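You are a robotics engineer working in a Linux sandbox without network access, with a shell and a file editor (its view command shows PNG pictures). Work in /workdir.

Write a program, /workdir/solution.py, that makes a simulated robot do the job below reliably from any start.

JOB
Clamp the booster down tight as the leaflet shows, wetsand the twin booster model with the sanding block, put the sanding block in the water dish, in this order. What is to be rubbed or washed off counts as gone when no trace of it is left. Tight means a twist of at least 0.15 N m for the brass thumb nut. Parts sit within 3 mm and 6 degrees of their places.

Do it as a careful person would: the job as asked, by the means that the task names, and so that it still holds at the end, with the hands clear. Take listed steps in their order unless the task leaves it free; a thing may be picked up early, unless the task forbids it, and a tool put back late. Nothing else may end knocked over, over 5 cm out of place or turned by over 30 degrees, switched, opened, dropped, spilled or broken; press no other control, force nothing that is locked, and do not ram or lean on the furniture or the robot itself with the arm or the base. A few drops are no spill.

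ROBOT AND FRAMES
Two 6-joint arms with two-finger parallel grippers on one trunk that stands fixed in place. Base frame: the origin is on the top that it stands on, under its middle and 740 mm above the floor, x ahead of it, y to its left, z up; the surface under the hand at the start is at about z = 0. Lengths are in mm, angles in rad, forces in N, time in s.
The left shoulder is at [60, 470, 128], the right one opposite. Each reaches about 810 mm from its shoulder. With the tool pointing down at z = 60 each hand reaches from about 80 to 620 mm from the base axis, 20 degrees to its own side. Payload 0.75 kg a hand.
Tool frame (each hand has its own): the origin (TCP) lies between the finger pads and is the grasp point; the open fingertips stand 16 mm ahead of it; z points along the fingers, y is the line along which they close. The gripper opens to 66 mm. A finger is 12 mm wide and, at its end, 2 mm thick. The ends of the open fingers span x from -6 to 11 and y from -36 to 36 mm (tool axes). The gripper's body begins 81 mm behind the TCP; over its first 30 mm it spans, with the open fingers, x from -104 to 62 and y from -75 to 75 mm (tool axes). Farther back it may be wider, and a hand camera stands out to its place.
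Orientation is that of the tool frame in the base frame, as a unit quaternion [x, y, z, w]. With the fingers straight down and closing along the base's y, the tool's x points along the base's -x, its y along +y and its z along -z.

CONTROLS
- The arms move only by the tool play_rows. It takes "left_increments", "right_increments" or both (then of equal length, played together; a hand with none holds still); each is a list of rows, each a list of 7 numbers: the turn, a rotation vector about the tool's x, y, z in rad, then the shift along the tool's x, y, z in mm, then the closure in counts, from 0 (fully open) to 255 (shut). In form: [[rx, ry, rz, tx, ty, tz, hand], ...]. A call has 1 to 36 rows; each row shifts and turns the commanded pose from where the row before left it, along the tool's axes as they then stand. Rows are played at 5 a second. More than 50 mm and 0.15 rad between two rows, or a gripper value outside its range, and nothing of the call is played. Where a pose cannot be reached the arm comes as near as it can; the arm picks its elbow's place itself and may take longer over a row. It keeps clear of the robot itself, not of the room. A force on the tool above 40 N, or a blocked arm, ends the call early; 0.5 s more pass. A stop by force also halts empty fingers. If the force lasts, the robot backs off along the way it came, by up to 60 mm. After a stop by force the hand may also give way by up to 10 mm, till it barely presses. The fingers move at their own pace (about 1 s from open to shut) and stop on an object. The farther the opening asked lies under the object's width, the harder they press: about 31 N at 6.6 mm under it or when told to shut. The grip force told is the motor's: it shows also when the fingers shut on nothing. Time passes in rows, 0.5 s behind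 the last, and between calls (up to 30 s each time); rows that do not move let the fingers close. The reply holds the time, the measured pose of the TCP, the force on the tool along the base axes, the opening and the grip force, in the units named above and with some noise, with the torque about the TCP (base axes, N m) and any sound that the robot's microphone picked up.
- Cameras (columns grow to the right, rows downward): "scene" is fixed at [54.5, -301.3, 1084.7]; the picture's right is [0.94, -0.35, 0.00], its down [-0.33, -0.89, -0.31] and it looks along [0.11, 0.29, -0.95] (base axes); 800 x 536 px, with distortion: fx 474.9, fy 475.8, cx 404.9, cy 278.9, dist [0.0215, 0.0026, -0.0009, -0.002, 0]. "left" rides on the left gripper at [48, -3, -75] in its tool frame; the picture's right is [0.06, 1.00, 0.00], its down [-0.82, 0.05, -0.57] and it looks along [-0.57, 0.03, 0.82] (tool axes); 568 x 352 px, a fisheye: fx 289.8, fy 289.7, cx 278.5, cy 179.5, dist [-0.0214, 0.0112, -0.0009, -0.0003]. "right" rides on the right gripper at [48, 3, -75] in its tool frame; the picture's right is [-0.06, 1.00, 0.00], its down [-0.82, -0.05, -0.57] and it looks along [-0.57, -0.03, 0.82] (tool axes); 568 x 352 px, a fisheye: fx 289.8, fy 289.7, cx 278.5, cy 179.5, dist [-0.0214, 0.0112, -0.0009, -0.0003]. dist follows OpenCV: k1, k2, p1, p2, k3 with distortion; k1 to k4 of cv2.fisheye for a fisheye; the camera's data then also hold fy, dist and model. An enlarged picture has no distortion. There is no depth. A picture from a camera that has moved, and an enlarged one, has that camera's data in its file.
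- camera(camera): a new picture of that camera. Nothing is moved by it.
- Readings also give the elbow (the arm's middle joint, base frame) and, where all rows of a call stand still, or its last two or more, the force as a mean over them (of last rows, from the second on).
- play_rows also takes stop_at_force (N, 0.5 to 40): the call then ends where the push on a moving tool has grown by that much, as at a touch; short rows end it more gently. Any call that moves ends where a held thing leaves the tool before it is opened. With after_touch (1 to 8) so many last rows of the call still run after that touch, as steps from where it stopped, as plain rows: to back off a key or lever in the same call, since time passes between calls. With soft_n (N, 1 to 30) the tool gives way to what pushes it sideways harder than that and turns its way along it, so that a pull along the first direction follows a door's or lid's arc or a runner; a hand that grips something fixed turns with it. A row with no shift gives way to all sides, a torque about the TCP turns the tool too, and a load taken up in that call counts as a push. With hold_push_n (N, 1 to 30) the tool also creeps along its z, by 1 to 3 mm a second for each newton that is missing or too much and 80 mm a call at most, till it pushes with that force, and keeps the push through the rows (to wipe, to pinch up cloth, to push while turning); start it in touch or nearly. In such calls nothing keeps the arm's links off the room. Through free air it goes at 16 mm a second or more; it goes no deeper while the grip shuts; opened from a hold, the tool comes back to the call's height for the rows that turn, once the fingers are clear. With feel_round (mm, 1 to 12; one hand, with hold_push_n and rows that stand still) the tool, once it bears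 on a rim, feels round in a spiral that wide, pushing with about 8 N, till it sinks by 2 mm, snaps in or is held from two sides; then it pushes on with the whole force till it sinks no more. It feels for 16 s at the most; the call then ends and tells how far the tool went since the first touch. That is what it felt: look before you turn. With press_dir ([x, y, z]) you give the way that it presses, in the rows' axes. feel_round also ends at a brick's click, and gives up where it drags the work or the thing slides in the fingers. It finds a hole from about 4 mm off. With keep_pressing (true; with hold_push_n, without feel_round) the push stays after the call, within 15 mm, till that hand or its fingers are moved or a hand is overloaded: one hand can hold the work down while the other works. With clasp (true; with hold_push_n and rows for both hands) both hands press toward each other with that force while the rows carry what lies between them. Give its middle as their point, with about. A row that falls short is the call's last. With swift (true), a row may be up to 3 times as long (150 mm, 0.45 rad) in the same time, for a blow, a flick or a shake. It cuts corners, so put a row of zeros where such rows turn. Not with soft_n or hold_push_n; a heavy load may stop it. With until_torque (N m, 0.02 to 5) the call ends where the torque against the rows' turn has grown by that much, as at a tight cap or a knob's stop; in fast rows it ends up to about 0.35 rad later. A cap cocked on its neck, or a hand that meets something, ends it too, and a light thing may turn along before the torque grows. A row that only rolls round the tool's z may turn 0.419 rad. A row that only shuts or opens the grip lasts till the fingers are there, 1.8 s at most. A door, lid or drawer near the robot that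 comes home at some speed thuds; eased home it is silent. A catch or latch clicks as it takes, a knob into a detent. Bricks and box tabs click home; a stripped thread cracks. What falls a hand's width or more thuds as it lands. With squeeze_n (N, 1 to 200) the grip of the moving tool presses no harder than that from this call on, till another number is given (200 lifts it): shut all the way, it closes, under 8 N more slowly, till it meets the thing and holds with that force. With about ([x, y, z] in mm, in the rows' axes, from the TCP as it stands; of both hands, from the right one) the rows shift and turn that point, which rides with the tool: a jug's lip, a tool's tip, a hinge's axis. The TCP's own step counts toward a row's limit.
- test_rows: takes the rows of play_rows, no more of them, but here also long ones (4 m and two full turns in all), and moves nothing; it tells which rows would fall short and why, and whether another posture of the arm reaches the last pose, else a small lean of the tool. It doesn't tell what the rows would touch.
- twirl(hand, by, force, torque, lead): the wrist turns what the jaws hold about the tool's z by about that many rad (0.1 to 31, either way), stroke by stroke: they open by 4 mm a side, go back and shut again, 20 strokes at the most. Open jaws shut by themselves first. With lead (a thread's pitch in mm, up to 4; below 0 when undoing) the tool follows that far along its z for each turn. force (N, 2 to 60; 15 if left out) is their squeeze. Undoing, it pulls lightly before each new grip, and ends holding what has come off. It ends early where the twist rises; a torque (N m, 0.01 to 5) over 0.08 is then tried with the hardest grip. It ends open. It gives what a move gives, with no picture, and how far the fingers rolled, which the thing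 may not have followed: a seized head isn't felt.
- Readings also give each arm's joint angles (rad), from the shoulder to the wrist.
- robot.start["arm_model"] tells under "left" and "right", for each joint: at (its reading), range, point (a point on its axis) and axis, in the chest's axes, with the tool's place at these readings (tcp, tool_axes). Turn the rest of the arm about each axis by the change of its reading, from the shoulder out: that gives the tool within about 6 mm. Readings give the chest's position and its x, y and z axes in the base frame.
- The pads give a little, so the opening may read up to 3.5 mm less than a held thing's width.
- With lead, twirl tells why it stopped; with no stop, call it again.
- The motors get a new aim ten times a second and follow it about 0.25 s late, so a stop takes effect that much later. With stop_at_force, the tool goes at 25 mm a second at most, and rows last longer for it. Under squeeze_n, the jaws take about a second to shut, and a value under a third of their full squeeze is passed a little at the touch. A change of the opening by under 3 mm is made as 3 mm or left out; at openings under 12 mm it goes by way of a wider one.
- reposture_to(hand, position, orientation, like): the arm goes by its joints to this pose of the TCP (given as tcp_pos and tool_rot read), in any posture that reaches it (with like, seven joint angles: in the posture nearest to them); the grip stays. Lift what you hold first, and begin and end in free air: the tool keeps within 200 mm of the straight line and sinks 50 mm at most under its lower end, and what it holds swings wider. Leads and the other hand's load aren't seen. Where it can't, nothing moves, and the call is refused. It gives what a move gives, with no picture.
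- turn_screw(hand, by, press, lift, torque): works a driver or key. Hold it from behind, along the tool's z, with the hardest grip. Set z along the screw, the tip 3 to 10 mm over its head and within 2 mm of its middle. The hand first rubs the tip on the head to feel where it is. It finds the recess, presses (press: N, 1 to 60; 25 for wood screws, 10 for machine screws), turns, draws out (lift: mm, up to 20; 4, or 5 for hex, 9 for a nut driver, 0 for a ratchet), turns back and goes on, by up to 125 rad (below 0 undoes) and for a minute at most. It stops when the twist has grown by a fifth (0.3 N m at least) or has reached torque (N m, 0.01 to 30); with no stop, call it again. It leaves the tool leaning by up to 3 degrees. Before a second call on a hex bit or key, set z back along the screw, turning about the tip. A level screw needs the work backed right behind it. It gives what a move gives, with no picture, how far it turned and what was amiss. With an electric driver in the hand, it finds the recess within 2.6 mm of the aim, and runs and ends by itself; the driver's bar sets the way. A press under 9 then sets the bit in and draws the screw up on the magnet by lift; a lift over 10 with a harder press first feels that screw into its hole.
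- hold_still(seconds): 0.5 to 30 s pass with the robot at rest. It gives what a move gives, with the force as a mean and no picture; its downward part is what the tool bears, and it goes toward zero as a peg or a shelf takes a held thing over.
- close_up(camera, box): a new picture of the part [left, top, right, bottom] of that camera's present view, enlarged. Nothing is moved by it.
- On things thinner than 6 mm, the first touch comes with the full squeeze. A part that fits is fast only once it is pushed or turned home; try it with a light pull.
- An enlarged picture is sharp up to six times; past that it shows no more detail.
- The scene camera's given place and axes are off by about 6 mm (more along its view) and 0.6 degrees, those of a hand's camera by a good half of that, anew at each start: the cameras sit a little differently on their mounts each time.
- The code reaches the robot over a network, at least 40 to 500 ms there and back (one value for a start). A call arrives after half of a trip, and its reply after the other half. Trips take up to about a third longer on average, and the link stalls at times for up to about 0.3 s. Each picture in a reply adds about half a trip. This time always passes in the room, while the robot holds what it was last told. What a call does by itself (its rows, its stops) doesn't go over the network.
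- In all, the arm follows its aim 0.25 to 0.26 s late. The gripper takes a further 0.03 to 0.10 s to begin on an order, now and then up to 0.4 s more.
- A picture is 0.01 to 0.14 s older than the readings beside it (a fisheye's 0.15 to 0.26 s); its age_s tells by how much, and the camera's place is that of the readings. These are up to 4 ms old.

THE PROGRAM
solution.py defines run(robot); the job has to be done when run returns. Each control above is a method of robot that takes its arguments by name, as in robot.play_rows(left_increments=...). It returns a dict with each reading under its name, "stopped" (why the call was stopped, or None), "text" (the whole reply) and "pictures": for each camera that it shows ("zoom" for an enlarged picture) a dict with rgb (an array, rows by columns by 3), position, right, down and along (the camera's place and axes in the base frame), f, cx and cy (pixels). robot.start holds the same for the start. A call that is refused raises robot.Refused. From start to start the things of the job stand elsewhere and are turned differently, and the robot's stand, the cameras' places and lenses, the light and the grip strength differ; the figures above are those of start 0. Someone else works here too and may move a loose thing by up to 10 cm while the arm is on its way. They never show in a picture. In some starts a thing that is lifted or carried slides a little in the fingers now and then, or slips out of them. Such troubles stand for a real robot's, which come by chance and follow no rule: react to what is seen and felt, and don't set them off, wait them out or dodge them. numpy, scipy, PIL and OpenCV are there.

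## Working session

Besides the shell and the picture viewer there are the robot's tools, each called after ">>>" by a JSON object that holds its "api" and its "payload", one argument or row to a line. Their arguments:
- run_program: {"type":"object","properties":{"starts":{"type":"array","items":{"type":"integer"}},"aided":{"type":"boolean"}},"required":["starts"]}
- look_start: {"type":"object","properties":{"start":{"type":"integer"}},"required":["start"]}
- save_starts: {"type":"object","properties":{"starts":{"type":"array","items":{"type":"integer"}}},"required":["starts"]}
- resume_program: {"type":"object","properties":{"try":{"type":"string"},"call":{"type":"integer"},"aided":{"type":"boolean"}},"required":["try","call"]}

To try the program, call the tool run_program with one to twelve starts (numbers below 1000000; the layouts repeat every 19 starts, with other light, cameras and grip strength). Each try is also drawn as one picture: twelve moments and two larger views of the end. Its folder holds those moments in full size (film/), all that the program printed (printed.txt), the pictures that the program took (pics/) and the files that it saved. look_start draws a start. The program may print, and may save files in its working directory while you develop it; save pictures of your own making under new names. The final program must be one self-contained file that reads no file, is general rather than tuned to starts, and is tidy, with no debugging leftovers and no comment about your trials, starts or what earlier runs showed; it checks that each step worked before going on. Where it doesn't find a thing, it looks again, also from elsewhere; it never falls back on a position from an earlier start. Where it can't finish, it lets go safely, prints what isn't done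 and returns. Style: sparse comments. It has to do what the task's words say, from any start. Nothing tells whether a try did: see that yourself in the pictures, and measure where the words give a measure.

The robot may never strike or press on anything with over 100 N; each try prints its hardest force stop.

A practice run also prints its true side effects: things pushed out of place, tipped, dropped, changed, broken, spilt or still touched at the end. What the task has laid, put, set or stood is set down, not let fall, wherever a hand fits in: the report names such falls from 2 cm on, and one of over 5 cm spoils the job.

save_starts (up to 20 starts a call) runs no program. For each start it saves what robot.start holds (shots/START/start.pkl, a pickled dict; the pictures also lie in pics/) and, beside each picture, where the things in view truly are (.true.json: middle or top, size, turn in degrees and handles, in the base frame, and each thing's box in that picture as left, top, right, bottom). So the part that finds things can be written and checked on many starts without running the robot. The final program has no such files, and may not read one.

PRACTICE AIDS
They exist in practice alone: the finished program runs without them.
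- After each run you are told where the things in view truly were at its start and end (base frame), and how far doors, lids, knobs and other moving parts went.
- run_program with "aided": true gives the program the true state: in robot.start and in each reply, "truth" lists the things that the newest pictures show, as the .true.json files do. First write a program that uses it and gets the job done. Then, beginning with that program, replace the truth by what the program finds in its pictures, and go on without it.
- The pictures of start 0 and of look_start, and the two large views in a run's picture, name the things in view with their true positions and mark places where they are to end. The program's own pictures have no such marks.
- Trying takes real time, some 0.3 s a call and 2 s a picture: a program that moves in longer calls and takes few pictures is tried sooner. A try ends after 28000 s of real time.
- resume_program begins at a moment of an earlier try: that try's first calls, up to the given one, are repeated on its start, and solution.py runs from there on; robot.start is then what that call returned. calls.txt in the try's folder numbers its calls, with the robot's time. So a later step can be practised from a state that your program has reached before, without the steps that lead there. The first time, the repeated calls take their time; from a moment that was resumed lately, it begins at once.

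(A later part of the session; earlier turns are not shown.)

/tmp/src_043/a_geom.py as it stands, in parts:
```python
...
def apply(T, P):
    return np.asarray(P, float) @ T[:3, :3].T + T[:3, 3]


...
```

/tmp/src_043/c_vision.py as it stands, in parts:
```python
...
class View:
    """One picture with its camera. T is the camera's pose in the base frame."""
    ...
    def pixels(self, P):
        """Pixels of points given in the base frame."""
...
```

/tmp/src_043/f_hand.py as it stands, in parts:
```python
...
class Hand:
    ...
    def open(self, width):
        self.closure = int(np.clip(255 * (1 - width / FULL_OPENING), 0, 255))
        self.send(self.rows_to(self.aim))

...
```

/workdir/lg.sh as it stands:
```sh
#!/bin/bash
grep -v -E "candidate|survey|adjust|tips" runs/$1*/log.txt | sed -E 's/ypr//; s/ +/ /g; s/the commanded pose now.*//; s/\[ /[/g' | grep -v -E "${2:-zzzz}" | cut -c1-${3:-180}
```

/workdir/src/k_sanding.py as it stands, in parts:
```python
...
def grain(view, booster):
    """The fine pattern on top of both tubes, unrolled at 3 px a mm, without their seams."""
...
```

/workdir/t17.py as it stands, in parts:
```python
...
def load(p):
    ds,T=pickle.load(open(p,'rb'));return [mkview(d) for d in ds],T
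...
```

```bash
cd /workdir && for r in 043_start123 043_start119 043_start130 043_start131 043_start132 043_start114 043_start202 041_start21 041_start120; do echo "== $r"; ./lg.sh $r "rub|settle|rose|opened|resynced" 150 | grep -E "\] nut (3[5-9]|[4-9][0-9])|MISHAP.*nut|CHECKPOINT fitting a nut|until_torque.*stopped|shut 2[45]" | sed -E 's/ f \[[^]]*\]//' | cut -c1-120; done
```

```text
== 043_start123
[347] shut 24.6 33.1 [-0.8 0.8 -0.3]
[395] nut 35.5 at [400.1 -135.7 106.1] twist 0.05 24.4
[396] nut 36.2 at [400.5 -135.7 106.1] twist 0.05 24.4
[400] nut 37.6 at [401. -138.2 106.4] twist 0.09 24.4
[401] nut 38.9 at [399.5 -136.9 106.3] twist 0.14 24.6
[402] nut 39.3 at [399.4 -136.4 106.3] twist 0.21 24.6
[405] nut 39.6 at [399.2 -135.8 106.4] twist 0.21 24.6
[408] nut 40.0 at [399.6 -135.6 106.2] twist 0.25 24.6
[411] nut 40.3 at [399.6 -135.2 106.2] twist 0.29 24.8
[414] nut 40.6 at [398. -132.7 106.7] twist 0.19 23.4
[421] nut 41.0 at [406.5 -140. 107.1] twist 0.16 23.2
[424] r {'until_torque': 0.3} at [412.3 -147.5 107.7] gap 0.0 stopped in row 2 (right hand): the held thing left the too
[424] nut 41.3 at [412.3 -147.5 107.7] twist 0.02 0.0
[426] MISHAP fitting a nut Mishap('the nut is not between the fingers') 
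[464] shut 24.6 32.8 [-0.1 -0.7 -1. ]
[465] nut 42.7 at [388.4 -136. 102.5] twist 0.02 19.9
[465] MISHAP fitting a nut Mishap('the nut is not between the fingers') 
[498] shut 25.1 32.6 [0.6 0.7 -0.9]
[499] r {'until_torque': 0.3} at [398.5 -139. 101.6] gap 24.6 stopped in row 3 (right hand): the torque grew by the amou
[499] nut 43.3 at [398.5 -139. 101.6] twist -0.23 24.6
[503] CHECKPOINT fitting a nut t 832.0 cpu 74
[515] shut 24.8 33.6 [0.9 0.6 0.4]
[565] nut 35.1 at [234.9 -42.1 103.4] twist 0.07 24.6
[566] nut 35.8 at [235.2 -42.4 103.4] twist 0.06 24.6
[570] nut 37.1 at [236.9 -44.7 103.7] twist 0.05 24.4
[571] nut 38.5 at [234.9 -43.9 103.7] twist 0.18 24.4
[572] nut 38.9 at [234.6 -43.4 103.6] twist 0.20 24.4
[575] nut 39.2 at [234.2 -42.8 103.6] twist 0.26 24.6
[578] nut 39.6 at [233.8 -42.3 103.7] twist 0.32 24.6
[584] CHECKPOINT fitting a nut t 972.9 cpu 78
[605] shut 25.6 33.1 [0.2 -0.1 0.5]
== 043_start119
[376] shut 25.2 25.5 [0.1 1.8 1.1]
[426] nut 36.1 at [290. -159.3 102.5] twist 0.05 24.7
[427] nut 37.5 at [290. -160. 102.5] twist 0.08 24.7
[428] nut 38.1 at [289.7 -160.1 102.5] twist 0.09 24.7
[432] nut 39.4 at [289.1 -158.9 102.5] twist 0.15 24.7
[433] nut 39.8 at [289.4 -159. 102.6] twist 0.23 24.7
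[436] nut 40.1 at [289.5 -159.1 102.6] twist 0.22 24.7
[439] nut 40.4 at [289.3 -159.5 102.6] twist 0.25 24.7
[442] nut 40.8 at [288.8 -160.2 102.7] twist 0.34 25.2
[448] CHECKPOINT fitting a nut t 790.9 cpu 63
[461] shut 24.7 26.2 [1.4 -0.7 0.4]
[515] nut 35.8 at [289.4 26.3 104.3] twist 0.04 24.7
[516] nut 37.2 at [289.3 28. 104. ] twist 0.12 24.7
[517] nut 37.8 at [290. 28.2 104.1] twist 0.13 24.7
[521] nut 38.2 at [292.5 27.3 104.7] twist 0.10 24.7
[524] r {'until_torque': 0.3} at [300.2 21.4 106.3] gap 0.0 stopped in row 5 (right hand): the held thing left the tool;
[524] nut 39.6 at [300.2 21.4 106.3] twist 0.03 0.0
[524] MISHAP fitting a nut Mishap('the nut is not between the fingers') 
[559] shut 25.4 26.1 [1. -0.5 1. ]
[564] l {'until_torque': 0.3} at [298.3 39.6 100.1] gap 25.0 stopped in row 5 (left hand): the torque grew by the amount
[564] nut 40.8 at [298.3 39.6 100.1] twist -0.13 25.0
[568] CHECKPOINT fitting a nut t 988.2 cpu 73
[589] shut 25.9 25.9 [1.6 -0.2 0.4]
[839] shut 25.9 26.3 [-0.4 -0.7 -1. ]
== 043_start130
[377] shut 25.5 22.7 [-1.2 -0.3 0.1]
[428] nut 35.6 at [371.8 -95.8 103.8] twist 0.05 24.6
[429] nut 36.3 at [372.3 -95.6 103.9] twist 0.03 24.6
[433] nut 37.6 at [372.6 -96.5 104.3] twist 0.10 24.6
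[434] nut 39.0 at [372.4 -96.5 104.4] twist 0.14 24.9
[435] nut 39.4 at [372.6 -96.3 104.4] twist 0.20 24.9
[438] nut 39.7 at [372.6 -96.2 104.3] twist 0.26 24.9
[441] nut 40.0 at [372.3 -96. 104.2] twist 0.27 24.9
[444] nut 40.4 at [369.2 -92.9 104. ] twist 0.16 24.4
[447] nut 40.8 at [368.8 -91.5 104.2] twist -0.01 22.3
[453] r {'until_torque': 0.3} at [380.8 -103.8 104.3] gap 21.5 stopped in row 3 (right hand): the torque grew by the amo
[453] nut 41.6 at [380.8 -103.8 104.3] twist -0.04 21.5
[457] CHECKPOINT fitting a nut t 877.5 cpu 70
[469] shut 25.5 22.8 [0. 0.6 -0.3]
[519] nut 35.2 at [189.4 -51.7 102.6] twist 0.02 24.9
[520] nut 35.9 at [189.6 -51.6 102.6] twist 0.03 24.9
[524] nut 37.2 at [190.2 -52.2 102.8] twist 0.07 24.9
[525] nut 38.6 at [190. -52. 102.7] twist 0.22 24.6
[526] nut 39.0 at [189.9 -52. 102.7] twist 0.20 24.6
[529] nut 39.3 at [189.8 -51.9 102.7] twist 0.23 24.9
[532] nut 39.6 at [189.3 -51.7 102.8] twist 0.32 24.9
[535] nut 40.0 at [185.2 -49.7 102.8] twist 0.15 24.4
[538] nut 40.6 at [181.8 -48.4 102.7] twist 0.37 21.2
[542] CHECKPOINT fitting a nut t 1039.4 cpu 73
== 043_start131
[369] shut 25.2 33.5 [0.1 0.7 -2.7]
[421] nut 36.2 at [317.8 -142.6 104.1] twist 0.02 24.8
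[422] nut 37.5 at [318.2 -141.3 104. ] twist 0.08 24.6
[423] nut 38.2 at [318.7 -141.4 104. ] twist 0.07 24.6
[427] nut 39.5 at [319.3 -143.8 104.9] twist 0.20 24.6
[428] nut 39.9 at [318.8 -143.5 104.8] twist 0.26 24.6
[431] nut 40.2 at [318.5 -143.2 104.8] twist 0.35 24.6
[434] nut 40.5 at [318.3 -142.9 104.7] twist 0.40 24.8
[440] CHECKPOINT fitting a nut t 883.2 cpu 67
[454] shut 25.2 33.2 [-1.4 1.3 1. ]
[486] shut 25.2 33.0 [-0.6 1.2 -2.3]
[541] nut 36.3 at [319.9 46.8 101.9] twist 0.03 24.8
[542] nut 36.9 at [319.8 46.5 101.9] twist 0.05 24.6
[546] nut 38.3 at [318.6 46.9 101.8] twist 0.16 24.8
[547] nut 38.6 at [318.7 47.1 101.7] twist 0.21 24.6
[550] nut 39.0 at [318.9 47.3 101.7] twist 0.30 24.6
[553] nut 39.3 at [319.1 47.4 101.7] twist 0.31 24.6
[559] CHECKPOINT fitting a nut t 1121.5 cpu 73
[577] shut 25.6 32.9 [-0.8 1.1 -0.5]
== 043_start132
[370] shut 24.9 32.8 [-0.2 -0.4 -0.9]
[418] nut 36.1 at [309.1 -148.1 102.7] twist 0.03 24.6
[419] nut 37.5 at [309.1 -147.2 102.4] twist 0.04 24.5
[420] nut 38.1 at [309.2 -147.1 102.5] twist 0.11 24.6
[424] nut 39.4 at [309.6 -147.6 102.9] twist 0.19 24.6
[425] nut 39.8 at [309.7 -147.6 102.9] twist 0.22 24.6
[428] nut 40.1 at [309.7 -147.7 102.9] twist 0.30 24.6
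[431] nut 40.4 at [309.8 -147.8 102.9] twist 0.29 24.6
[434] nut 40.8 at [309.6 -147.9 102.8] twist 0.42 24.8
[440] CHECKPOINT fitting a nut t 740.7 cpu 64
[453] shut 24.6 32.8 [-1.6 -0.2 -0.2]
[483] shut 24.6 33.2 [-0.3 0.7 1.2]
[535] nut 36.3 at [312.9 43.4 101.5] twist 0.07 24.6
[536] nut 37.0 at [313. 42.6 101.4] twist 0.11 24.6
[541] nut 38.3 at [310.4 43.1 101.5] twist 0.19 24.6
[542] nut 38.7 at [310.6 43.3 101.5] twist 0.22 24.6
[545] nut 39.0 at [310.7 43.5 101.4] twist 0.29 24.5
[548] nut 39.4 at [310.9 43.6 101.5] twist 0.35 24.6
[554] CHECKPOINT fitting a nut t 926.1 cpu 69
[571] shut 25.8 33.4 [0.1 -0.1 0. ]
[649] shut 25.9 33.5 [-0.8 -1. -0.5]
[748] shut 25.8 32.8 [-0.7 1.2 0.8]
[817] shut 25.8 33.1 [-0. -0.8 -0.9]
== 043_start114
[413] shut 24.6 33.1 [-1.4 0.8 -0.3]
[462] nut 35.8 at [231.4 -136.4 102.8] twist 0.00 24.6
[463] nut 36.4 at [231.8 -136.3 102.8] twist 0.05 24.6
[467] nut 37.8 at [232. -136.9 102.8] twist 0.06 24.6
[468] nut 39.1 at [231.5 -136.7 102.8] twist 0.16 24.6
[469] nut 39.5 at [231.4 -136.6 102.8] twist 0.21 24.6
[472] nut 39.8 at [231.3 -136.3 102.8] twist 0.26 24.6
[475] nut 40.2 at [231.3 -136.1 102.8] twist 0.30 24.6
[478] nut 40.5 at [231. -135.8 102.8] twist 0.36 24.6
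[484] CHECKPOINT fitting a nut t 815.2 cpu 86
[497] shut 24.6 32.7 [-0.4 -0.3 -1. ]
[549] nut 36.1 at [420.1 -142.7 103.2] twist 0.03 24.6
[550] nut 36.7 at [420.3 -142.6 103.2] twist 0.05 24.6
[554] nut 38.1 at [420.2 -143.5 103.4] twist 0.17 24.6
[555] nut 38.4 at [420.1 -143.4 103.3] twist 0.13 24.6
[558] nut 39.8 at [419.7 -143. 103.2] twist 0.34 24.6
[562] CHECKPOINT fitting a nut t 946.8 cpu 90
[578] shut 25.5 33.6 [-1.2 0.1 0.8]
== 043_start202
[555] shut 24.6 27.2 [-0.9 0.4 0.1]
[608] nut 35.8 at [362.5 -142.2 103.9] twist 0.02 24.6
[609] nut 36.5 at [362.9 -142.2 104. ] twist 0.02 24.6
[613] nut 37.8 at [362.9 -143.1 104.4] twist 0.10 25.0
[614] nut 39.2 at [362.7 -143. 104.4] twist 0.22 24.6
[615] nut 39.6 at [362.8 -143. 104.4] twist 0.24 24.6
[618] nut 39.9 at [362.8 -143. 104.4] twist 0.27 24.6
[621] nut 40.2 at [362.7 -142.7 104.3] twist 0.33 24.6
[627] CHECKPOINT fitting a nut t 1133.8 cpu 232
[640] shut 24.6 26.9 [-0.1 0.1 -0.9]
[687] nut 35.4 at [175.4 -106.2 101.7] twist -0.00 24.8
[688] nut 36.0 at [176.1 -105.9 101.5] twist 0.02 24.6
[692] nut 37.4 at [179. -107.6 102. ] twist 0.07 24.8
[693] nut 38.8 at [175.6 -106.1 102.1] twist 0.17 24.6
[694] nut 39.1 at [175.1 -105.7 102.1] twist 0.22 24.6
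[697] nut 39.4 at [174.5 -105.5 101.9] twist 0.26 24.8
[700] nut 39.8 at [174.3 -104.8 102.1] twist 0.32 24.8
[706] CHECKPOINT fitting a nut t 1265.5 cpu 235
[1147] shut 25.8 27.2 [0.3 0.4 -0.1]
[1614] shut 25.8 26.7 [1.1 0.8 -0.1]
== 041_start21
[437] shut 24.8 33.2 [-0.9 1.3 -2.5]
[469] shut 24.5 33.4 [-0.6 -0.2 -4.1]
[522] nut 35.9 at [261.8 -97.2 103.8] twist 0.05 24.8
[523] nut 37.3 at [261.8 -95. 103.7] twist 0.13 24.5
[524] nut 37.7 at [262.4 -94.6 103.7] twist 0.01 24.5
[530] nut 39.0 at [263.8 -96.9 104.1] twist 0.16 24.8
[531] nut 39.4 at [263.5 -97.1 104.1] twist 0.20 24.8
[534] nut 39.7 at [263.3 -97.1 103.9] twist 0.21 24.8
[537] nut 40.0 at [263. -97. 103.9] twist 0.29 24.8
[540] nut 40.4 at [262.5 -96.8 103.9] twist 0.31 24.8
[543] nut 40.7 at [262.2 -96.6 103.9] twist 0.40 24.8
[549] CHECKPOINT fitting a nut t 1192.1 cpu 89
[561] shut 25.2 33.2 [-0.4 -0.5 -0. ]
[591] shut 25.2 33.0 [-0.7 -0.6 0.4]
[643] nut 35.0 at [264.7 93.3 100.8] twist 0.04 24.5
[644] nut 36.4 at [264.6 93.5 100.8] twist 0.08 24.5
[645] nut 37.0 at [264.5 93.6 100.6] twist 0.12 24.5
[650] nut 37.3 at [264.9 94.3 101.2] twist 0.11 24.8
[653] nut 38.7 at [265. 93.4 101.1] twist 0.23 24.5
[654] nut 39.0 at [264.8 93.3 101.3] twist 0.30 24.5
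[657] nut 39.4 at [264.6 93.3 101.3] twist 0.33 24.5
[663] CHECKPOINT fitting a nut t 1426.5 cpu 94
[680] shut 25.8 32.5 [-0.2 -0.8 0.1]
== 041_start120
[390] shut 25.2 33.2 [-0.7 0.3 0.2]
[441] nut 36.0 at [189.4 -240.4 97.5] twist 0.05 25.2
[442] nut 36.6 at [189.6 -240.5 97.5] twist 0.03 25.2
[446] nut 38.0 at [189.6 -240.7 97.9] twist 0.05 24.7
[447] nut 39.4 at [188.7 -240.5 97.9] twist 0.10 24.7
[448] nut 40.8 at [188.7 -240.1 97.7] twist 0.24 24.7
[449] nut 41.1 at [188.8 -240. 97.7] twist 0.27 24.7
[455] nut 41.4 at [190.2 -240.2 98.3] twist 0.27 24.7
[458] nut 41.8 at [190.5 -240.4 98.4] twist 0.31 24.7
[464] CHECKPOINT fitting a nut t 817.5 cpu 56
[477] shut 25.2 32.8 [0.1 0.9 0.8]
[534] nut 36.3 at [374.4 -214.6 101. ] twist 0.03 24.5
[535] nut 37.0 at [374.8 -214.7 101.3] twist 0.06 24.5
[539] nut 38.3 at [375. -216.8 102.2] twist 0.16 24.5
[540] nut 38.7 at [374.8 -216.6 102. ] twist 0.18 24.5
[543] nut 39.0 at [374.5 -216.1 101.9] twist 0.23 24.7
[546] nut 39.4 at [374.5 -215.8 101.8] twist 0.22 24.7
[549] nut 39.7 at [374.6 -215.7 101.7] twist 0.32 24.7
[555] CHECKPOINT fitting a nut t 975.6 cpu 59
[572] shut 25.7 33.0 [0.6 0.6 -0.6]
```

```bash
cd /workdir && grep -E "survey|MISHAP|candidate bar|board" runs/043_start222/log.txt | awk -F'[][]' '$2>=393 && $2<=472' | sed -E "s/\('(plate|saddle|booster)'[^)]*\), //g" | cut -c1-250 | head -70
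```

```text
[393] MISHAP fitting a bar Mishap('the bar is not where it was seen') 
[409]   candidate bar [ 350.8 -181.1    1.5] ypr[93.5  8.6 -1.5] 0.4 0.19 0.82 0.46
[409]   candidate bar [199.5 363.4  -0.5] ypr[  0.7 -11.3  -0.6] 0.55 0.52 0.62 0.5
[409]   candidate bar [198.1 334.7   8.3] ypr[  0.7 -11.4   1.2] 0.53 0.35 0.67 0.42
[409]   candidate bar [198.2 333.2   7.7] ypr[  0.7 -11.4   6.2] 0.52 0.27 0.67 0.42
[409]   candidate bar [ 283.5 -131.8   14.6] ypr[17.5  0.6  6.7] 0.32 0.12 0.59 0.37
[409] survey 2 [('bar', [305.0, -90.0, 72.0], 1.0), ('block', [184.0, 103.0, 18.0], 0.97)]
[426]   candidate bar [344.1 357.7   4.6] ypr[116.8  -1.6  -0.1] 0.62 0.5 0.8 0.67
[426]   candidate bar [ 289.4 -122.4   -2.7] ypr[90.1 14.3 -0.4] 0.43 0.11 0.81 0.33
[426]   candidate bar [ 205.7 -359.     4.3] ypr[  0.7 -12.2   0.2] 0.49 0.34 0.67 0.53
[426]   candidate bar [259.2 -79.7  17.3] ypr[  0.8 -21.   -0.5] 0.49 0.12 0.67 0.28
[426]   candidate bar [287.8 -97.2  22.3] ypr[-48.4 -84.9 141.4] 0.33 0.23 0.81 0.29
[426] survey 3 [('bar', [305.0, -90.0, 72.0], 1.0), ('block', [184.0, 103.0, 18.0], 0.97), ('dish', [236.0, -258.0, 20.0], 1.0), ('nut', [436.0, -104.0, 15.0], 1.0)]
[437]   candidate bar [306.2 -92.5  56.3] ypr[90.8  1.4  0.2] 0.79 0.65 0.8 0.36
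[437]   candidate bar [ 291.7 -113.3   34. ] ypr[89.6  6.9  1.9] 0.45 0.22 0.79 0.37
[437]   candidate bar [350.1  91.7  13.1] ypr[ 0.6 11.8  2. ] 0.52 0.33 0.68 0.28
[437]   candidate bar [313.4 125.4  38.6] ypr[90.7 -2.7 -1.3] 0.53 0.2 0.67 0.28
[437]   candidate bar [303.  390.9   3.5] ypr[28.2 -4.4  4.3] 0.44 0.34 0.61 0.69
[437] survey 3 [('bar', [305.0, -90.0, 72.0], 1.0), ('block', [184.0, 103.0, 18.0], 0.97), ('dish', [236.0, -258.0, 20.0], 1.0), ('nut', [436.0, -104.0, 15.0], 1.0), ('bar', [286.0, -130.0, 18.0], 1.0)]
[450] survey 3 [('bar', [305.0, -90.0, 72.0], 1.0), ('block', [184.0, 103.0, 18.0], 0.97), ('dish', [236.0, -258.0, 20.0], 1.0), ('nut', [436.0, -104.0, 15.0], 1.0), ('bar', [286.0, -130.0, 18.0], 1.0)]
[461] survey 3 [('bar', [305.0, -90.0, 72.0], 1.0), ('block', [184.0, 103.0, 18.0], 0.97), ('dish', [236.0, -258.0, 20.0], 1.0), ('nut', [436.0, -104.0, 15.0], 1.0), ('bar', [286.0, -130.0, 18.0], 1.0)]
[472] survey 3 [('bar', [305.0, -90.0, 72.0], 1.0), ('block', [184.0, 103.0, 18.0], 0.97), ('dish', [236.0, -258.0, 20.0], 1.0), ('nut', [436.0, -104.0, 15.0], 1.0), ('bar', [286.0, -130.0, 18.0], 1.0), ('nut', [398.0, -364.0, 15.0], 1.0)]
[472] MISHAP fitting a bar Mishap('no hand can bring the bar to its place') 
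```

View /workdir/runs/043_start222/film.png

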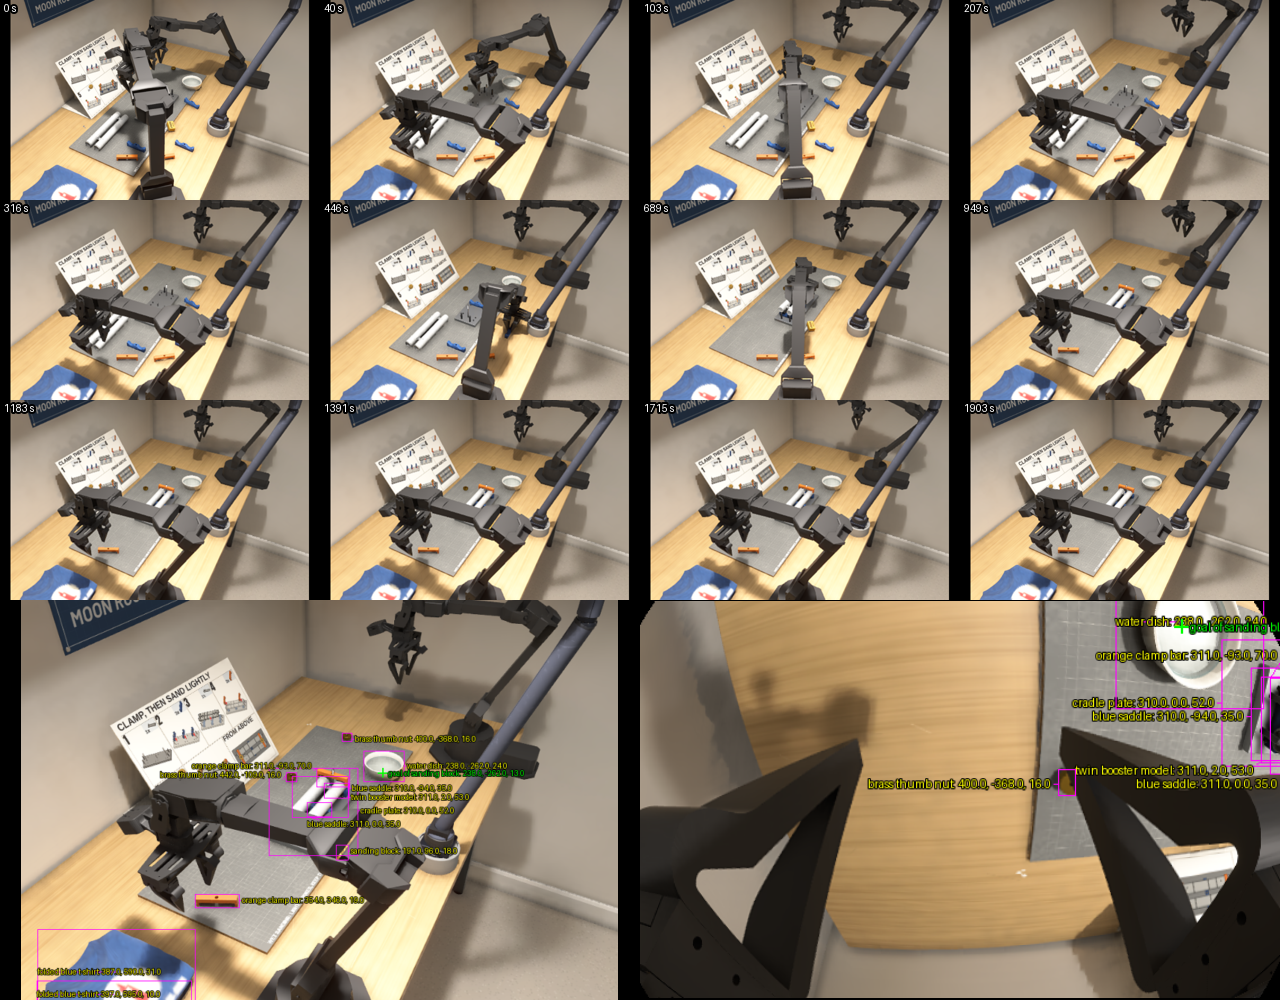

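```bash
cd /workdir; for r in 043_start123 043_start119 043_start130 043_start131 043_start132 043_start114 043_start202 043_start109 043_start118 041_start21 041_start120; do echo "== $r"; ./lg.sh $r "zzzz" 130 | grep -E "MISHAP|CHECKPOINT|END|traces" | sed -E "s/CHECKPOINT //; s/fitting a //; s/Mishap//" | tr '\n' ' ' | fold -w 240; echo; done
```

```text
== 043_start123
[115] saddle t 187.4 cpu 34 [151] saddle t 253.3 cpu 36 [186] saddle t 310.7 cpu 39 [225] booster t 374.9 cpu 41 [298] bar t 511.0 cpu 50 [331] bar t 562.1 cpu 53 [426] MISHAP nut ('the nut is not between the fingers')  [465] MISHAP nut ('t
he nut is not between the fingers')  [503] nut t 832.0 cpu 74 [584] nut t 972.9 cpu 78 [662] zone t 1170.2 cpu 82 [719] zone t 1345.5 cpu 84 [768] zone t 1489.0 cpu 85 [829] zone t 1678.5 cpu 87 [834] traces [[6.0, 4.0, 6.0, 7.0, 9.0], [10.
0, 7.0, 6.0, 11.0, 9.0]] [834] sanding t 1686.1 cpu 87 [847] putting the block in the dish t 1703.5 cpu 89 [858] END t 1716.3 cpu 89 
== 043_start119
[114] saddle t 189.4 cpu 34 [177] saddle t 300.1 cpu 42 [211] saddle t 357.1 cpu 45 [256] booster t 448.5 cpu 48 [323] bar t 580.8 cpu 57 [359] bar t 639.4 cpu 60 [448] nut t 790.9 cpu 63 [524] MISHAP nut ('the nut is not between the finger
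s')  [568] nut t 988.2 cpu 73 [649] zone t 1190.8 cpu 77 [708] zone t 1373.0 cpu 79 [757] zone t 1515.2 cpu 80 [810] zone t 1681.7 cpu 82 [815] traces [[3.0, 2.0, 3.0, 3.0, 14.0], [6.0, 4.0, 4.0, 8.0, 9.0]] [815] sanding t 1688.7 cpu 83 [85
4] putting the block in the dish t 1741.2 cpu 87 [865] END t 1754.8 cpu 87 
== 043_start130
[111] saddle t 210.4 cpu 35 [148] saddle t 285.0 cpu 38 [185] saddle t 352.9 cpu 40 [216] MISHAP booster ('the booster does not pass the studs')  [288] booster t 540.0 cpu 60 [325] bar t 615.6 cpu 63 [359] bar t 690.1 cpu 66 [457] nut t 877
.5 cpu 70 [542] nut t 1039.4 cpu 73 [624] zone t 1293.9 cpu 81 [681] zone t 1492.7 cpu 82 [728] zone t 1643.9 cpu 84 [791] zone t 1848.8 cpu 85 [796] traces [[8.0, 3.0, 2.0, 3.0, 5.0], [7.0, 5.0, 4.0, 9.0, 25.0]] [796] sanding t 1857.4 cpu 
86 [809] putting the block in the dish t 1876.9 cpu 87 [820] END t 1891.7 cpu 87 
== 043_start131
[113] saddle t 213.8 cpu 33 [152] saddle t 294.6 cpu 35 [165] MISHAP saddle ('the fingers met something beside the saddle')  [224] saddle t 439.9 cpu 53 [280] booster t 545.5 cpu 58 [320] bar t 643.3 cpu 61 [353] bar t 706.8 cpu 64 [440] nu
t t 883.2 cpu 67 [559] nut t 1121.5 cpu 73 [635] zone t 1341.3 cpu 79 [698] zone t 1555.6 cpu 81 [752] zone t 1735.9 cpu 83 [818] zone t 1962.1 cpu 85 [823] traces [[9.0, 3.0, 3.0, 6.0, 11.0], [5.0, 4.0, 7.0, 13.0, 18.0]] [823] sanding t 19
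70.5 cpu 85 [836] putting the block in the dish t 1992.5 cpu 88 [847] END t 2009.9 cpu 88 
== 043_start132
[115] saddle t 182.0 cpu 35 [178] saddle t 287.2 cpu 42 [216] saddle t 376.0 cpu 45 [255] booster t 434.9 cpu 48 [317] bar t 539.2 cpu 56 [354] bar t 602.6 cpu 60 [440] nut t 740.7 cpu 64 [554] nut t 926.1 cpu 69 [624] zone t 1112.1 cpu 75 
[721] zone t 1368.3 cpu 82 [793] zone t 1546.0 cpu 89 [885] zone t 1783.6 cpu 95 [890] traces [[3.0, 2.0, 2.0, 4.0, 8.0], [4.0, 4.0, 2.0, 4.0, 3.0]] [890] sanding t 1790.9 cpu 96 [903] putting the block in the dish t 1808.6 cpu 97 [914] END
 t 1823.1 cpu 97 
== 043_start114
[114] saddle t 191.4 cpu 33 [149] saddle t 251.1 cpu 35 [157] MISHAP saddle ('the saddle is not where it was seen')  [239] saddle t 406.2 cpu 63 [305] booster t 515.1 cpu 71 [339] bar t 574.0 cpu 74 [401] bar t 676.6 cpu 83 [484] nut t 815.
2 cpu 86 [562] nut t 946.8 cpu 90 [636] zone t 1140.4 cpu 97 [696] zone t 1323.8 cpu 98 [747] zone t 1472.2 cpu 100 [804] zone t 1644.2 cpu 101 [809] traces [[7.0, 3.0, 3.0, 5.0, 10.0], [15.0, 9.0, 2.0, 5.0, 14.0]] [809] sanding t 1652.4 cp
u 102 [822] putting the block in the dish t 1668.5 cpu 103 [833] END t 1680.7 cpu 103 
== 043_start202
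[119] MISHAP saddle ('the saddle is not where it was seen')  [215] saddle t 408.1 cpu 161 [251] saddle t 467.3 cpu 163 [286] saddle t 527.2 cpu 165 [327] MISHAP booster ('the booster does not go down to its seat')  [437] booster t 801.6 cpu
 216 [501] bar t 907.4 cpu 225 [536] bar t 963.0 cpu 227 [627] nut t 1133.8 cpu 232 [706] nut t 1265.5 cpu 235 [785] zone t 1464.6 cpu 242 [844] zone t 1648.5 cpu 244 [893] zone t 1789.2 cpu 245 [950] zone t 1964.5 cpu 247 [958] traces [[52
.0, 41.0, 18.0, 14.0, 30.0], [34.0, 27.0, 24.0, 12.0, 26.0]] [1013] zone t 2132.8 cpu 249 [1072] zone t 2310.8 cpu 251 [1115] zone t 2433.3 cpu 252 [1123] traces [[66.0, 87.0, 84.0, 95.0, 7.0], [44.0, 50.0, 54.0, 37.0, 32.0]] [1201] zone t 
2627.1 cpu 256 [1284] zone t 2838.8 cpu 262 [1333] zone t 2976.6 cpu 263 [1410] zone t 3168.2 cpu 269 [1418] traces [[75.0, 63.0, 73.0, 65.0, 12.0], [43.0, 65.0, 49.0, 56.0, 45.0]] [1470] zone t 3322.3 cpu 271 [1525] zone t 3484.6 cpu 272 [
1592] zone t 3637.5 cpu 277 [1675] zone t 3839.8 cpu 282 [1683] traces [[33.0, 39.0, 16.0, 17.0, 44.0], [24.0, 29.0, 15.0, 13.0, 16.0]] [1683] sanding t 3850.3 cpu 283 [1699] putting the block in the dish t 3872.4 cpu 284 [1710] END t 3884.
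8 cpu 284 
== 043_start109
[179] saddle t 348.7 cpu 82 [244] saddle t 471.3 cpu 89 [254] MISHAP saddle ('the saddle is not where it was seen')  [372] saddle t 703.3 cpu 146 [403] MISHAP booster ('the booster does not pass the studs')  [521] MISHAP booster ('the left 
arm was stopped on its way')  [631] MISHAP booster ('the plate is not where it was seen')  [635] MISHAP booster ('there is no place to put the booster down')  [639] MISHAP booster ('there is no place to put the booster down')  [643] MISHAP 
booster ('there is no place to put the booster down')  [647] MISHAP booster ('there is no place to put the booster down')  [655] END t 1202.6 cpu 259 
== 043_start118
[160] saddle t 264.8 cpu 42 [189] saddle t 317.7 cpu 45 [222] saddle t 377.6 cpu 47 [237] MISHAP booster ('the left arm was stopped on its way')  [340] MISHAP booster ('the booster does not pass the studs')  [476] MISHAP booster ('the boost
er is not in its place')  [620] MISHAP booster ('not all things are found')  [764] MISHAP booster ('not all things are found')  [911] MISHAP booster ('not all things are found')  [1055] MISHAP booster ('not all things are found')  [1066] EN
D t 1958.6 cpu 543 
== 041_start21
[68] finding the things t 148.5 cpu 26 [100] saddle t 210.6 cpu 29 [109] MISHAP saddle ('the saddle is not where it was seen')  [163] saddle t 356.2 cpu 53 [199] saddle t 431.7 cpu 55 [235] MISHAP booster ('the booster does not go down to i
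ts seat')  [311] booster t 692.3 cpu 75 [344] bar t 762.0 cpu 77 [425] bar t 934.3 cpu 82 [549] nut t 1192.1 cpu 89 [663] nut t 1426.5 cpu 94 [737] zone t 1650.7 cpu 101 [799] zone t 1867.7 cpu 103 [850] zone t 2035.7 cpu 105 [912] zone t 2
253.3 cpu 107 [917] traces [[5.0, 3.0, 2.0, 5.0, 11.0], [4.0, 6.0, 4.0, 6.0, 18.0]] [917] sanding t 2262.4 cpu 107 [930] putting the block in the dish t 2285.3 cpu 108 [941] END t 2303.1 cpu 109 
== 041_start120
[68] finding the things t 113.0 cpu 22 [105] saddle t 174.8 cpu 24 [139] saddle t 234.2 cpu 26 [207] saddle t 373.0 cpu 34 [244] booster t 434.4 cpu 36 [310] bar t 544.4 cpu 44 [375] bar t 660.2 cpu 53 [464] nut t 817.5 cpu 56 [555] nut t 9
75.6 cpu 59 [627] zone t 1162.8 cpu 65 [686] zone t 1343.8 cpu 67 [739] zone t 1497.1 cpu 68 [797] zone t 1682.9 cpu 70 [802] traces [[4.0, 3.0, 3.0, 3.0, 9.0], [6.0, 5.0, 4.0, 11.0, 8.0]] [802] sanding t 1688.0 cpu 70 [815] putting the blo
ck in the dish t 1704.7 cpu 72 [826] END t 1717.1 cpu 72 
```

```bash
cd /workdir && ./lg.sh 043_start202 "rub|settle|rose|opened|resynced" 220 | awk '/CHECKPOINT fitting a nut/{c++} c>=2' | grep -E "traces|specks|MISHAP|CHECK|fit plate" | head -70; cat rub.py; ls runs/043_start202
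```

```text
[706] CHECKPOINT fitting a nut t 1265.5 cpu 235
[714] fit plate 0.54/0.54 [269.6 -116. 6.4] [168.7 0.3 -0.3] moved [-4.1 6.7 -3.5]
[745] fit plate 0.75/0.13 [272.1 -123.4 6.6] [168.7 0.4 -0.2] moved [-1.6 -0.7 -3.3]
[785] CHECKPOINT zone t 1464.6 cpu 242
[798] fit plate 0.85/0.16 [269.6 -123. 7.3] [168.2 1. -0.1] moved [-2.5 0.4 0.7]
[844] CHECKPOINT zone t 1648.5 cpu 244
[857] fit plate 0.89/0.16 [270. -121.9 6.4] [168.4 0.9 -0.2] moved [0.4 1.1 -0.9]
[893] CHECKPOINT zone t 1789.2 cpu 245
[906] fit plate 0.85/0.18 [267.5 -121.5 6.1] [168.3 0.9 -0.2] moved [-2.5 0.4 -0.3]
[950] CHECKPOINT zone t 1964.5 cpu 247
[958] fit plate 0.55/0.52 [269. -115.6 6.3] [168.6 0.2 -0.3] moved [1.5 5.8 0.1]
[958] specks [[0.18, 0.27, 0.15, 0.14, 0.3], [0.22, 0.25, 0.27, 0.2, 0.32]]
[958] traces [[52.0, 41.0, 18.0, 14.0, 30.0], [34.0, 27.0, 24.0, 12.0, 26.0]]
[974] fit plate 0.76/0.13 [272.1 -123.4 6.6] [168.7 0.4 -0.2] moved [4.6 -1.9 0.5]
[1013] CHECKPOINT zone t 2132.8 cpu 249
[1026] fit plate 0.87/0.17 [268.6 -122.9 7.3] [168.4 1. -0.1] moved [-3.5 0.4 0.7]
[1072] CHECKPOINT zone t 2310.8 cpu 251
[1085] fit plate 0.84/0.17 [273.1 -123.1 5.6] [168.5 0.9 -0.2] moved [4.5 -0.2 -1.8]
[1115] CHECKPOINT zone t 2433.3 cpu 252
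[1123] fit plate 0.57/0.50 [269.1 -117.3 6.8] [168.5 0.8 -0.4] moved [-4. 5.7 1.2]
[1123] specks [[0.18, 0.27, 0.15, 0.14, 0.3], [0.22, 0.25, 0.27, 0.2, 0.32]]
[1123] traces [[66.0, 87.0, 84.0, 95.0, 7.0], [44.0, 50.0, 54.0, 37.0, 32.0]]
[1162] fit plate 0.79/0.14 [270.7 -123.3 6.1] [168.7 0.3 -0.2] moved [-2.4 -0.2 0.5]
[1201] CHECKPOINT zone t 2627.1 cpu 256
[1241] fit plate 0.86/0.17 [271.4 -122.5 6.4] [168.3 1.1 -0.2] moved [0.7 0.8 0.3]
[1284] CHECKPOINT zone t 2838.8 cpu 262
[1297] fit plate 0.84/0.17 [266.3 -121.3 6.4] [168.3 1. -0.2] moved [-5.1 1.2 0. ]
[1333] CHECKPOINT zone t 2976.6 cpu 263
[1371] fit plate 0.89/0.15 [273.7 -122.4 5.8] [168.6 0.7 -0.2] moved [7.4 -1.1 -0.7]
[1410] CHECKPOINT zone t 3168.2 cpu 269
[1418] fit plate 0.55/0.51 [268.3 -118. 6.6] [168.5 0.7 -0.4] moved [-5.4 4.4 0.8]
[1418] specks [[0.18, 0.27, 0.15, 0.14, 0.3], [0.22, 0.25, 0.27, 0.2, 0.32]]
[1418] traces [[75.0, 63.0, 73.0, 65.0, 12.0], [43.0, 65.0, 49.0, 56.0, 45.0]]
[1434] fit plate 0.78/0.17 [260.4 -120.6 6.2] [168.5 1. -0.3] moved [-13.3 1.8 0.4]
[1470] CHECKPOINT zone t 3322.3 cpu 271
[1483] fit plate 0.79/0.17 [270.3 -122.9 6.1] [168.4 1. -0.3] moved [9.9 -2.2 -0. ]
[1525] CHECKPOINT zone t 3484.6 cpu 272
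[1563] fit plate 0.85/0.17 [270.9 -121.9 6.4] [168.4 1. -0.2] moved [0.6 1. 0.3]
[1592] CHECKPOINT zone t 3637.5 cpu 277
[1629] fit plate 0.95/0.13 [272.9 -121.7 6.2] [168.6 0.8 -0.2] moved [2. 0.2 -0.3]
[1675] CHECKPOINT zone t 3839.8 cpu 282
[1683] fit plate 0.55/0.54 [267.3 -114.5 6.5] [169.2 0.3 -0.4] moved [-5.6 7.2 0.3]
[1683] specks [[0.18, 0.27, 0.15, 0.14, 0.3], [0.22, 0.25, 0.27, 0.2, 0.32]]
[1683] traces [[33.0, 39.0, 16.0, 17.0, 44.0], [24.0, 29.0, 15.0, 13.0, 16.0]]
[1683] CHECKPOINT sanding t 3850.3 cpu 283
[1699] CHECKPOINT putting the block in the dish t 3872.4 cpu 284
import re,sys,glob
for f in sorted(glob.glob(f'runs/{sys.argv[1]}*/log.txt')):
    z=[];out=[]
    for l in open(f):
        m=re.search(r'rub (\d+) (\d) bears (\S+) miss \[(.*?)\] lead \[(.*?)\]',l)
        if m: z.append((int(m[1]),int(m[2]),float(m[3]),m[4].split(),m[5].split()))
        elif z:
            k=next((i for i,r in enumerate(z) if r[2]>1),0)
            print(f.split('/')[1][4:],'n',z[-1][0],'touch@',z[k][0],'h',z[k][3][2],z[-1][3][2],'lead',' '.join(z[-2][4]),'|',' '.join(z[-1][4]))
            for w in (0,1): print('   ',' '.join('%.0f'%max(r[2],0) for r in z[k:] if r[0]%2==w))
            z=[]
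calls.txt
ck_1013.pkl
ck_1072.pkl
ck_1115.pkl
ck_114.pkl
ck_1201.pkl
ck_1284.pkl
ck_1333.pkl
ck_1410.pkl
ck_1470.pkl
ck_1525.pkl
ck_1592.pkl
ck_1675.pkl
ck_1683.pkl
ck_1699.pkl
ck_215.pkl
ck_251.pkl
ck_286.pkl
ck_437.pkl
ck_501.pkl
ck_536.pkl
ck_627.pkl
ck_706.pkl
ck_785.pkl
ck_844.pkl
ck_893.pkl
ck_950.pkl
film
film.png
fits.pkl
log.txt
pics
printed.txt
snap_1123.pkl
snap_1418.pkl
snap_1683.pkl
snap_714.pkl
snap_958.pkl
solution.py
```

```bash
cd /workdir && cat dev.py; grep -h specks runs/043_*/log.txt runs/041_*/log.txt | cut -c1-120 | sort -u; cat > t40.py <<'E'
from dev import *
import sys,glob
rows=[]
for f in sys.argv[1:]:
    vs,T,fitted=pickle.load(open(f,'rb'))
    views=[]
    for v in vs:
        V=View(dict(rgb=v['rgb'],position=v['T'][:3,3],right=v['T'][:3,0],down=v['T'][:3,1],along=v['T'][:3,2],f=v['f'][0],cx=v['c'][0],cy=v['c'][1]));views.append(V)
    g=np.mean([grain(V,fitted) for V in views],0)
    im=np.clip(128+np.vstack(list(g))*1500,0,255).astype(np.uint8)
    im=cv2.cvtColor(cv2.resize(im,None,fx=2,fy=2),cv2.COLOR_GRAY2RGB)
    uv=views[0].pixels(apply(fitted,[(0,0,30)]))[0].astype(int)
    rgb=np.pad(views[0].rgb,((300,300),(300,300),(0,0)))
    crop=rgb[uv[1]+300-122:uv[1]+300+122,uv[0]+300-200:uv[0]+300+200]
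    rows.append(np.hstack([im,crop]))
cv2.imwrite('v/m.png',np.vstack(rows)[...,::-1])
E
python t40.py runs/043_start202/snap_{714,958,1123,1683}.pkl
```

```text
import json,glob,os,sys,pickle,time
import numpy as np
from PIL import Image
np.set_printoptions(precision=2,suppress=True,linewidth=200)
def load_src(pattern='/workdir/src/[a-y]_*.py'):
    src=''.join(open(f).read() for f in sorted(glob.glob(pattern))).replace("open('log.txt', 'w')","__import__('sys').stdout")
    g={'__name__':'sol'}
    exec(compile(src,'sol','exec'),g)
    return g
globals().update({k:v for k,v in load_src().items() if not k.startswith('__')})
def loadpic(path):
    j=json.load(open(path.replace('.png','.json')))
    j['rgb']=np.array(Image.open(path).convert('RGB'))
    return j
def V(run,n):
    return View(loadpic(glob.glob(f'/workdir/runs/{run}*/pics/{n:03d}_*.png')[0]))
def draw(view,items,k=1,img=None):
    img=cv2.resize(view.rgb,None,fx=k,fy=k,interpolation=cv2.INTER_CUBIC) if img is None else img
    cols=[(255,0,0),(0,255,0),(255,0,255),(0,255,255),(255,255,0)]
    for i,(shape,T) in enumerate(items):
        P,t,w=edge_points(view,shape,T,700)
        for u in view.pixels(apply(T,P)):
            x,y=np.round((u+.5)*k-.5).astype(int)
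            img[max(y,0):y+1+(k>1),max(x,0):x+1+(k>1)]=cols[i%5]
    return img
def sheet(imgs,out,cols=3,w=None):
    if w: imgs=[cv2.resize(i,(w,int(i.shape[0]*w/i.shape[1])),interpolation=cv2.INTER_AREA) for i in imgs]
    W=max(i.shape[1] for i in imgs);H=max(i.shape[0] for i in imgs)
    rows=(len(imgs)+cols-1)//cols
    M=np.zeros((H*rows,W*cols,3),np.uint8)
    for k,i in enumerate(imgs): M[(k//cols)*H:(k//cols)*H+i.shape[0],(k%cols)*W:(k%cols)*W+i.shape[1]]=i
    Image.fromarray(M).save(out)
def rectify(view,T,o,ex,ey,xr,yr,k=10,grid=5):
    xs=np.arange(xr[0],xr[1],1/k);ys=np.arange(yr[1],yr[0],-1/k)
    P=np.array(o,float)+xs[None,:,None]*np.array(ex)+ys[:,None,None]*np.array(ey)
    im=sample(view.rgb,view.pixels(apply(T,P))).copy()
    for x in range(int(np.ceil(xr[0]/grid))*grid,int(xr[1]),grid):
        c=int(round((x-xr[0])*k));im[::4,c]=(255,0,0)
        if x%(2*grid)==0: cv2.putText(im,str(x),(c+2,12),0,.4,(255,0,0),1)
    for y in range(int(np.floor(yr[1]/grid))*grid,int(yr[0]),-grid):
        c=int(round((yr[1]-y)*k));im[min(c,len(im)-1),::4]=(255,0,0)
        if y%(2*grid)==0: cv2.putText(im,str(y),(2,c-2),0,.4,(255,0,0),1)
    return im
def fmt(T):
    return f"p={T[:3,3]} ypr={Rotation.from_matrix(T[:3,:3]).as_euler('ZYX',degrees=True)}"
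def plot(series,w=300,h=200,xr=None,yr=None,title='',line=False):
    im=np.full((h,w,3),255,np.uint8)
    X=np.concatenate([np.asarray(s[0],float) for s in series]);Y=np.concatenate([np.asarray(s[1],float) for s in series])
    xr=xr or (X.min(),X.max()+1e-9);yr=yr or (Y.min(),Y.max()+1e-9)
    px=lambda x,y:(int(8+(x-xr[0])/(xr[1]-xr[0])*(w-16)),int(h-8-(y-yr[0])/(yr[1]-yr[0])*(h-24)))
    cv2.line(im,px(xr[0],0),px(xr[1],0),(200,200,200));cv2.line(im,px(0,yr[0]),px(0,yr[1]),(200,200,200))
    cols=[(220,0,0),(0,150,0),(0,0,220),(200,0,200),(0,160,160),(0,0,0)]
    for k,s in enumerate(series):
        P=[px(x,y) for x,y in zip(s[0],s[1])]
        for p in P: cv2.circle(im,p,2,cols[k%6],-1)
        if line:
            for a,b in zip(P,P[1:]): cv2.line(im,a,b,cols[k%6])
    cv2.putText(im,f'{title} x{xr[0]:.3g}..{xr[1]:.3g} y{yr[0]:.3g}..{yr[1]:.3g}',(2,11),0,.36,(0,0,0));cv2.rectangle(im,(0,0),(w-1,h-1),(0,0,0))
    return im
def rundir(run): return glob.glob(f'/workdir/runs/{run}*')[0]
def zoomfile(run,call):
    calls=[int(l.split()[0]) for l in open(rundir(run)+'/calls.txt') if 'close_up' in l]
    files=sorted(glob.glob(rundir(run)+'/pics/*_zoom.png'),key=lambda p:int(os.path.basename(p).split('_')[0]))
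    return dict(zip(calls[::-1],files[::-1]))[call]
def fitview(run,f):
    v=View(loadpic(zoomfile(run,f['call'])));v.T=f['cam'];v.tool=f['tool']
    v.blockers=[(SHAPES[k] if k else finger_shape(f.get('gap',14)),T,1.) for k,T in f['blockers']]
    return v
def fits_of(run): return pickle.load(open(rundir(run)+'/fits.pkl','rb'))
[1123] specks [[0.18, 0.27, 0.15, 0.14, 0.3], [0.22, 0.25, 0.27, 0.2, 0.32]]
[1418] specks [[0.18, 0.27, 0.15, 0.14, 0.3], [0.22, 0.25, 0.27, 0.2, 0.32]]
[1683] specks [[0.18, 0.27, 0.15, 0.14, 0.3], [0.22, 0.25, 0.27, 0.2, 0.32]]
[796] specks [[0.28, 0.28, 0.33, 0.28, 0.23], [0.27, 0.2, 0.3, 0.31, 0.27]]
[809] specks [[0.21, 0.18, 0.2, 0.24, 0.22], [0.16, 0.19, 0.24, 0.33, 0.34]]
[815] specks [[0.18, 0.23, 0.29, 0.26, 0.31], [0.16, 0.14, 0.28, 0.31, 1.15]]
[823] specks [[0.12, 0.14, 0.15, 0.14, 0.12], [0.14, 0.12, 0.16, 0.16, 0.13]]
[834] specks [[0.2, 0.29, 0.3, 0.24, 0.18], [0.24, 0.19, 0.28, 0.3, 0.22]]
[890] specks [[0.17, 0.2, 0.21, 0.18, 0.15], [0.2, 0.19, 0.23, 0.24, 0.17]]
[958] specks [[0.18, 0.27, 0.15, 0.14, 0.3], [0.22, 0.25, 0.27, 0.2, 0.32]]
```

View /workdir/v/m.png

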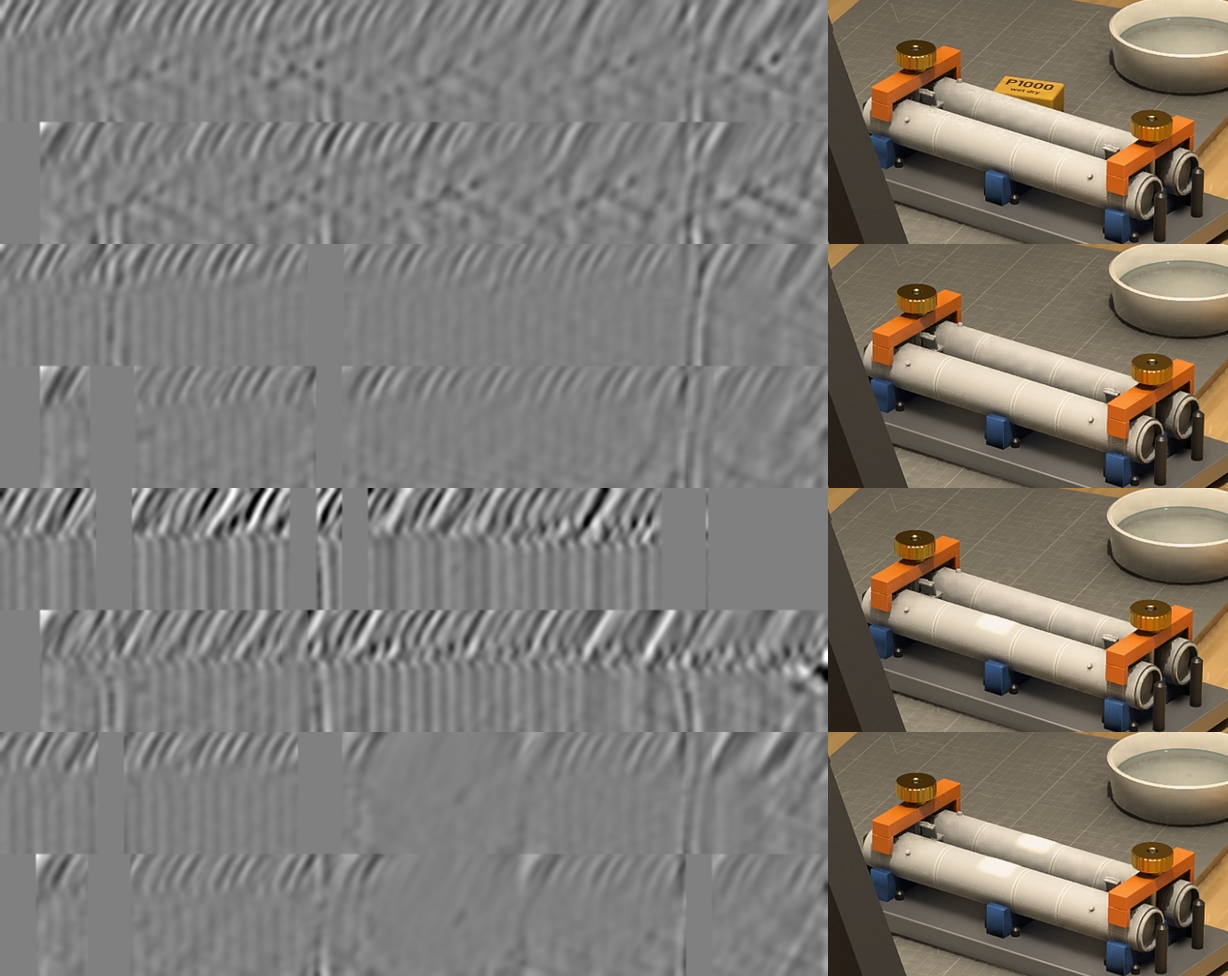

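```bash
cd /workdir && python t40.py $(ls runs/043_start130/snap_*.pkl runs/043_start131/snap_*.pkl) 
```

```text
(no output)
```

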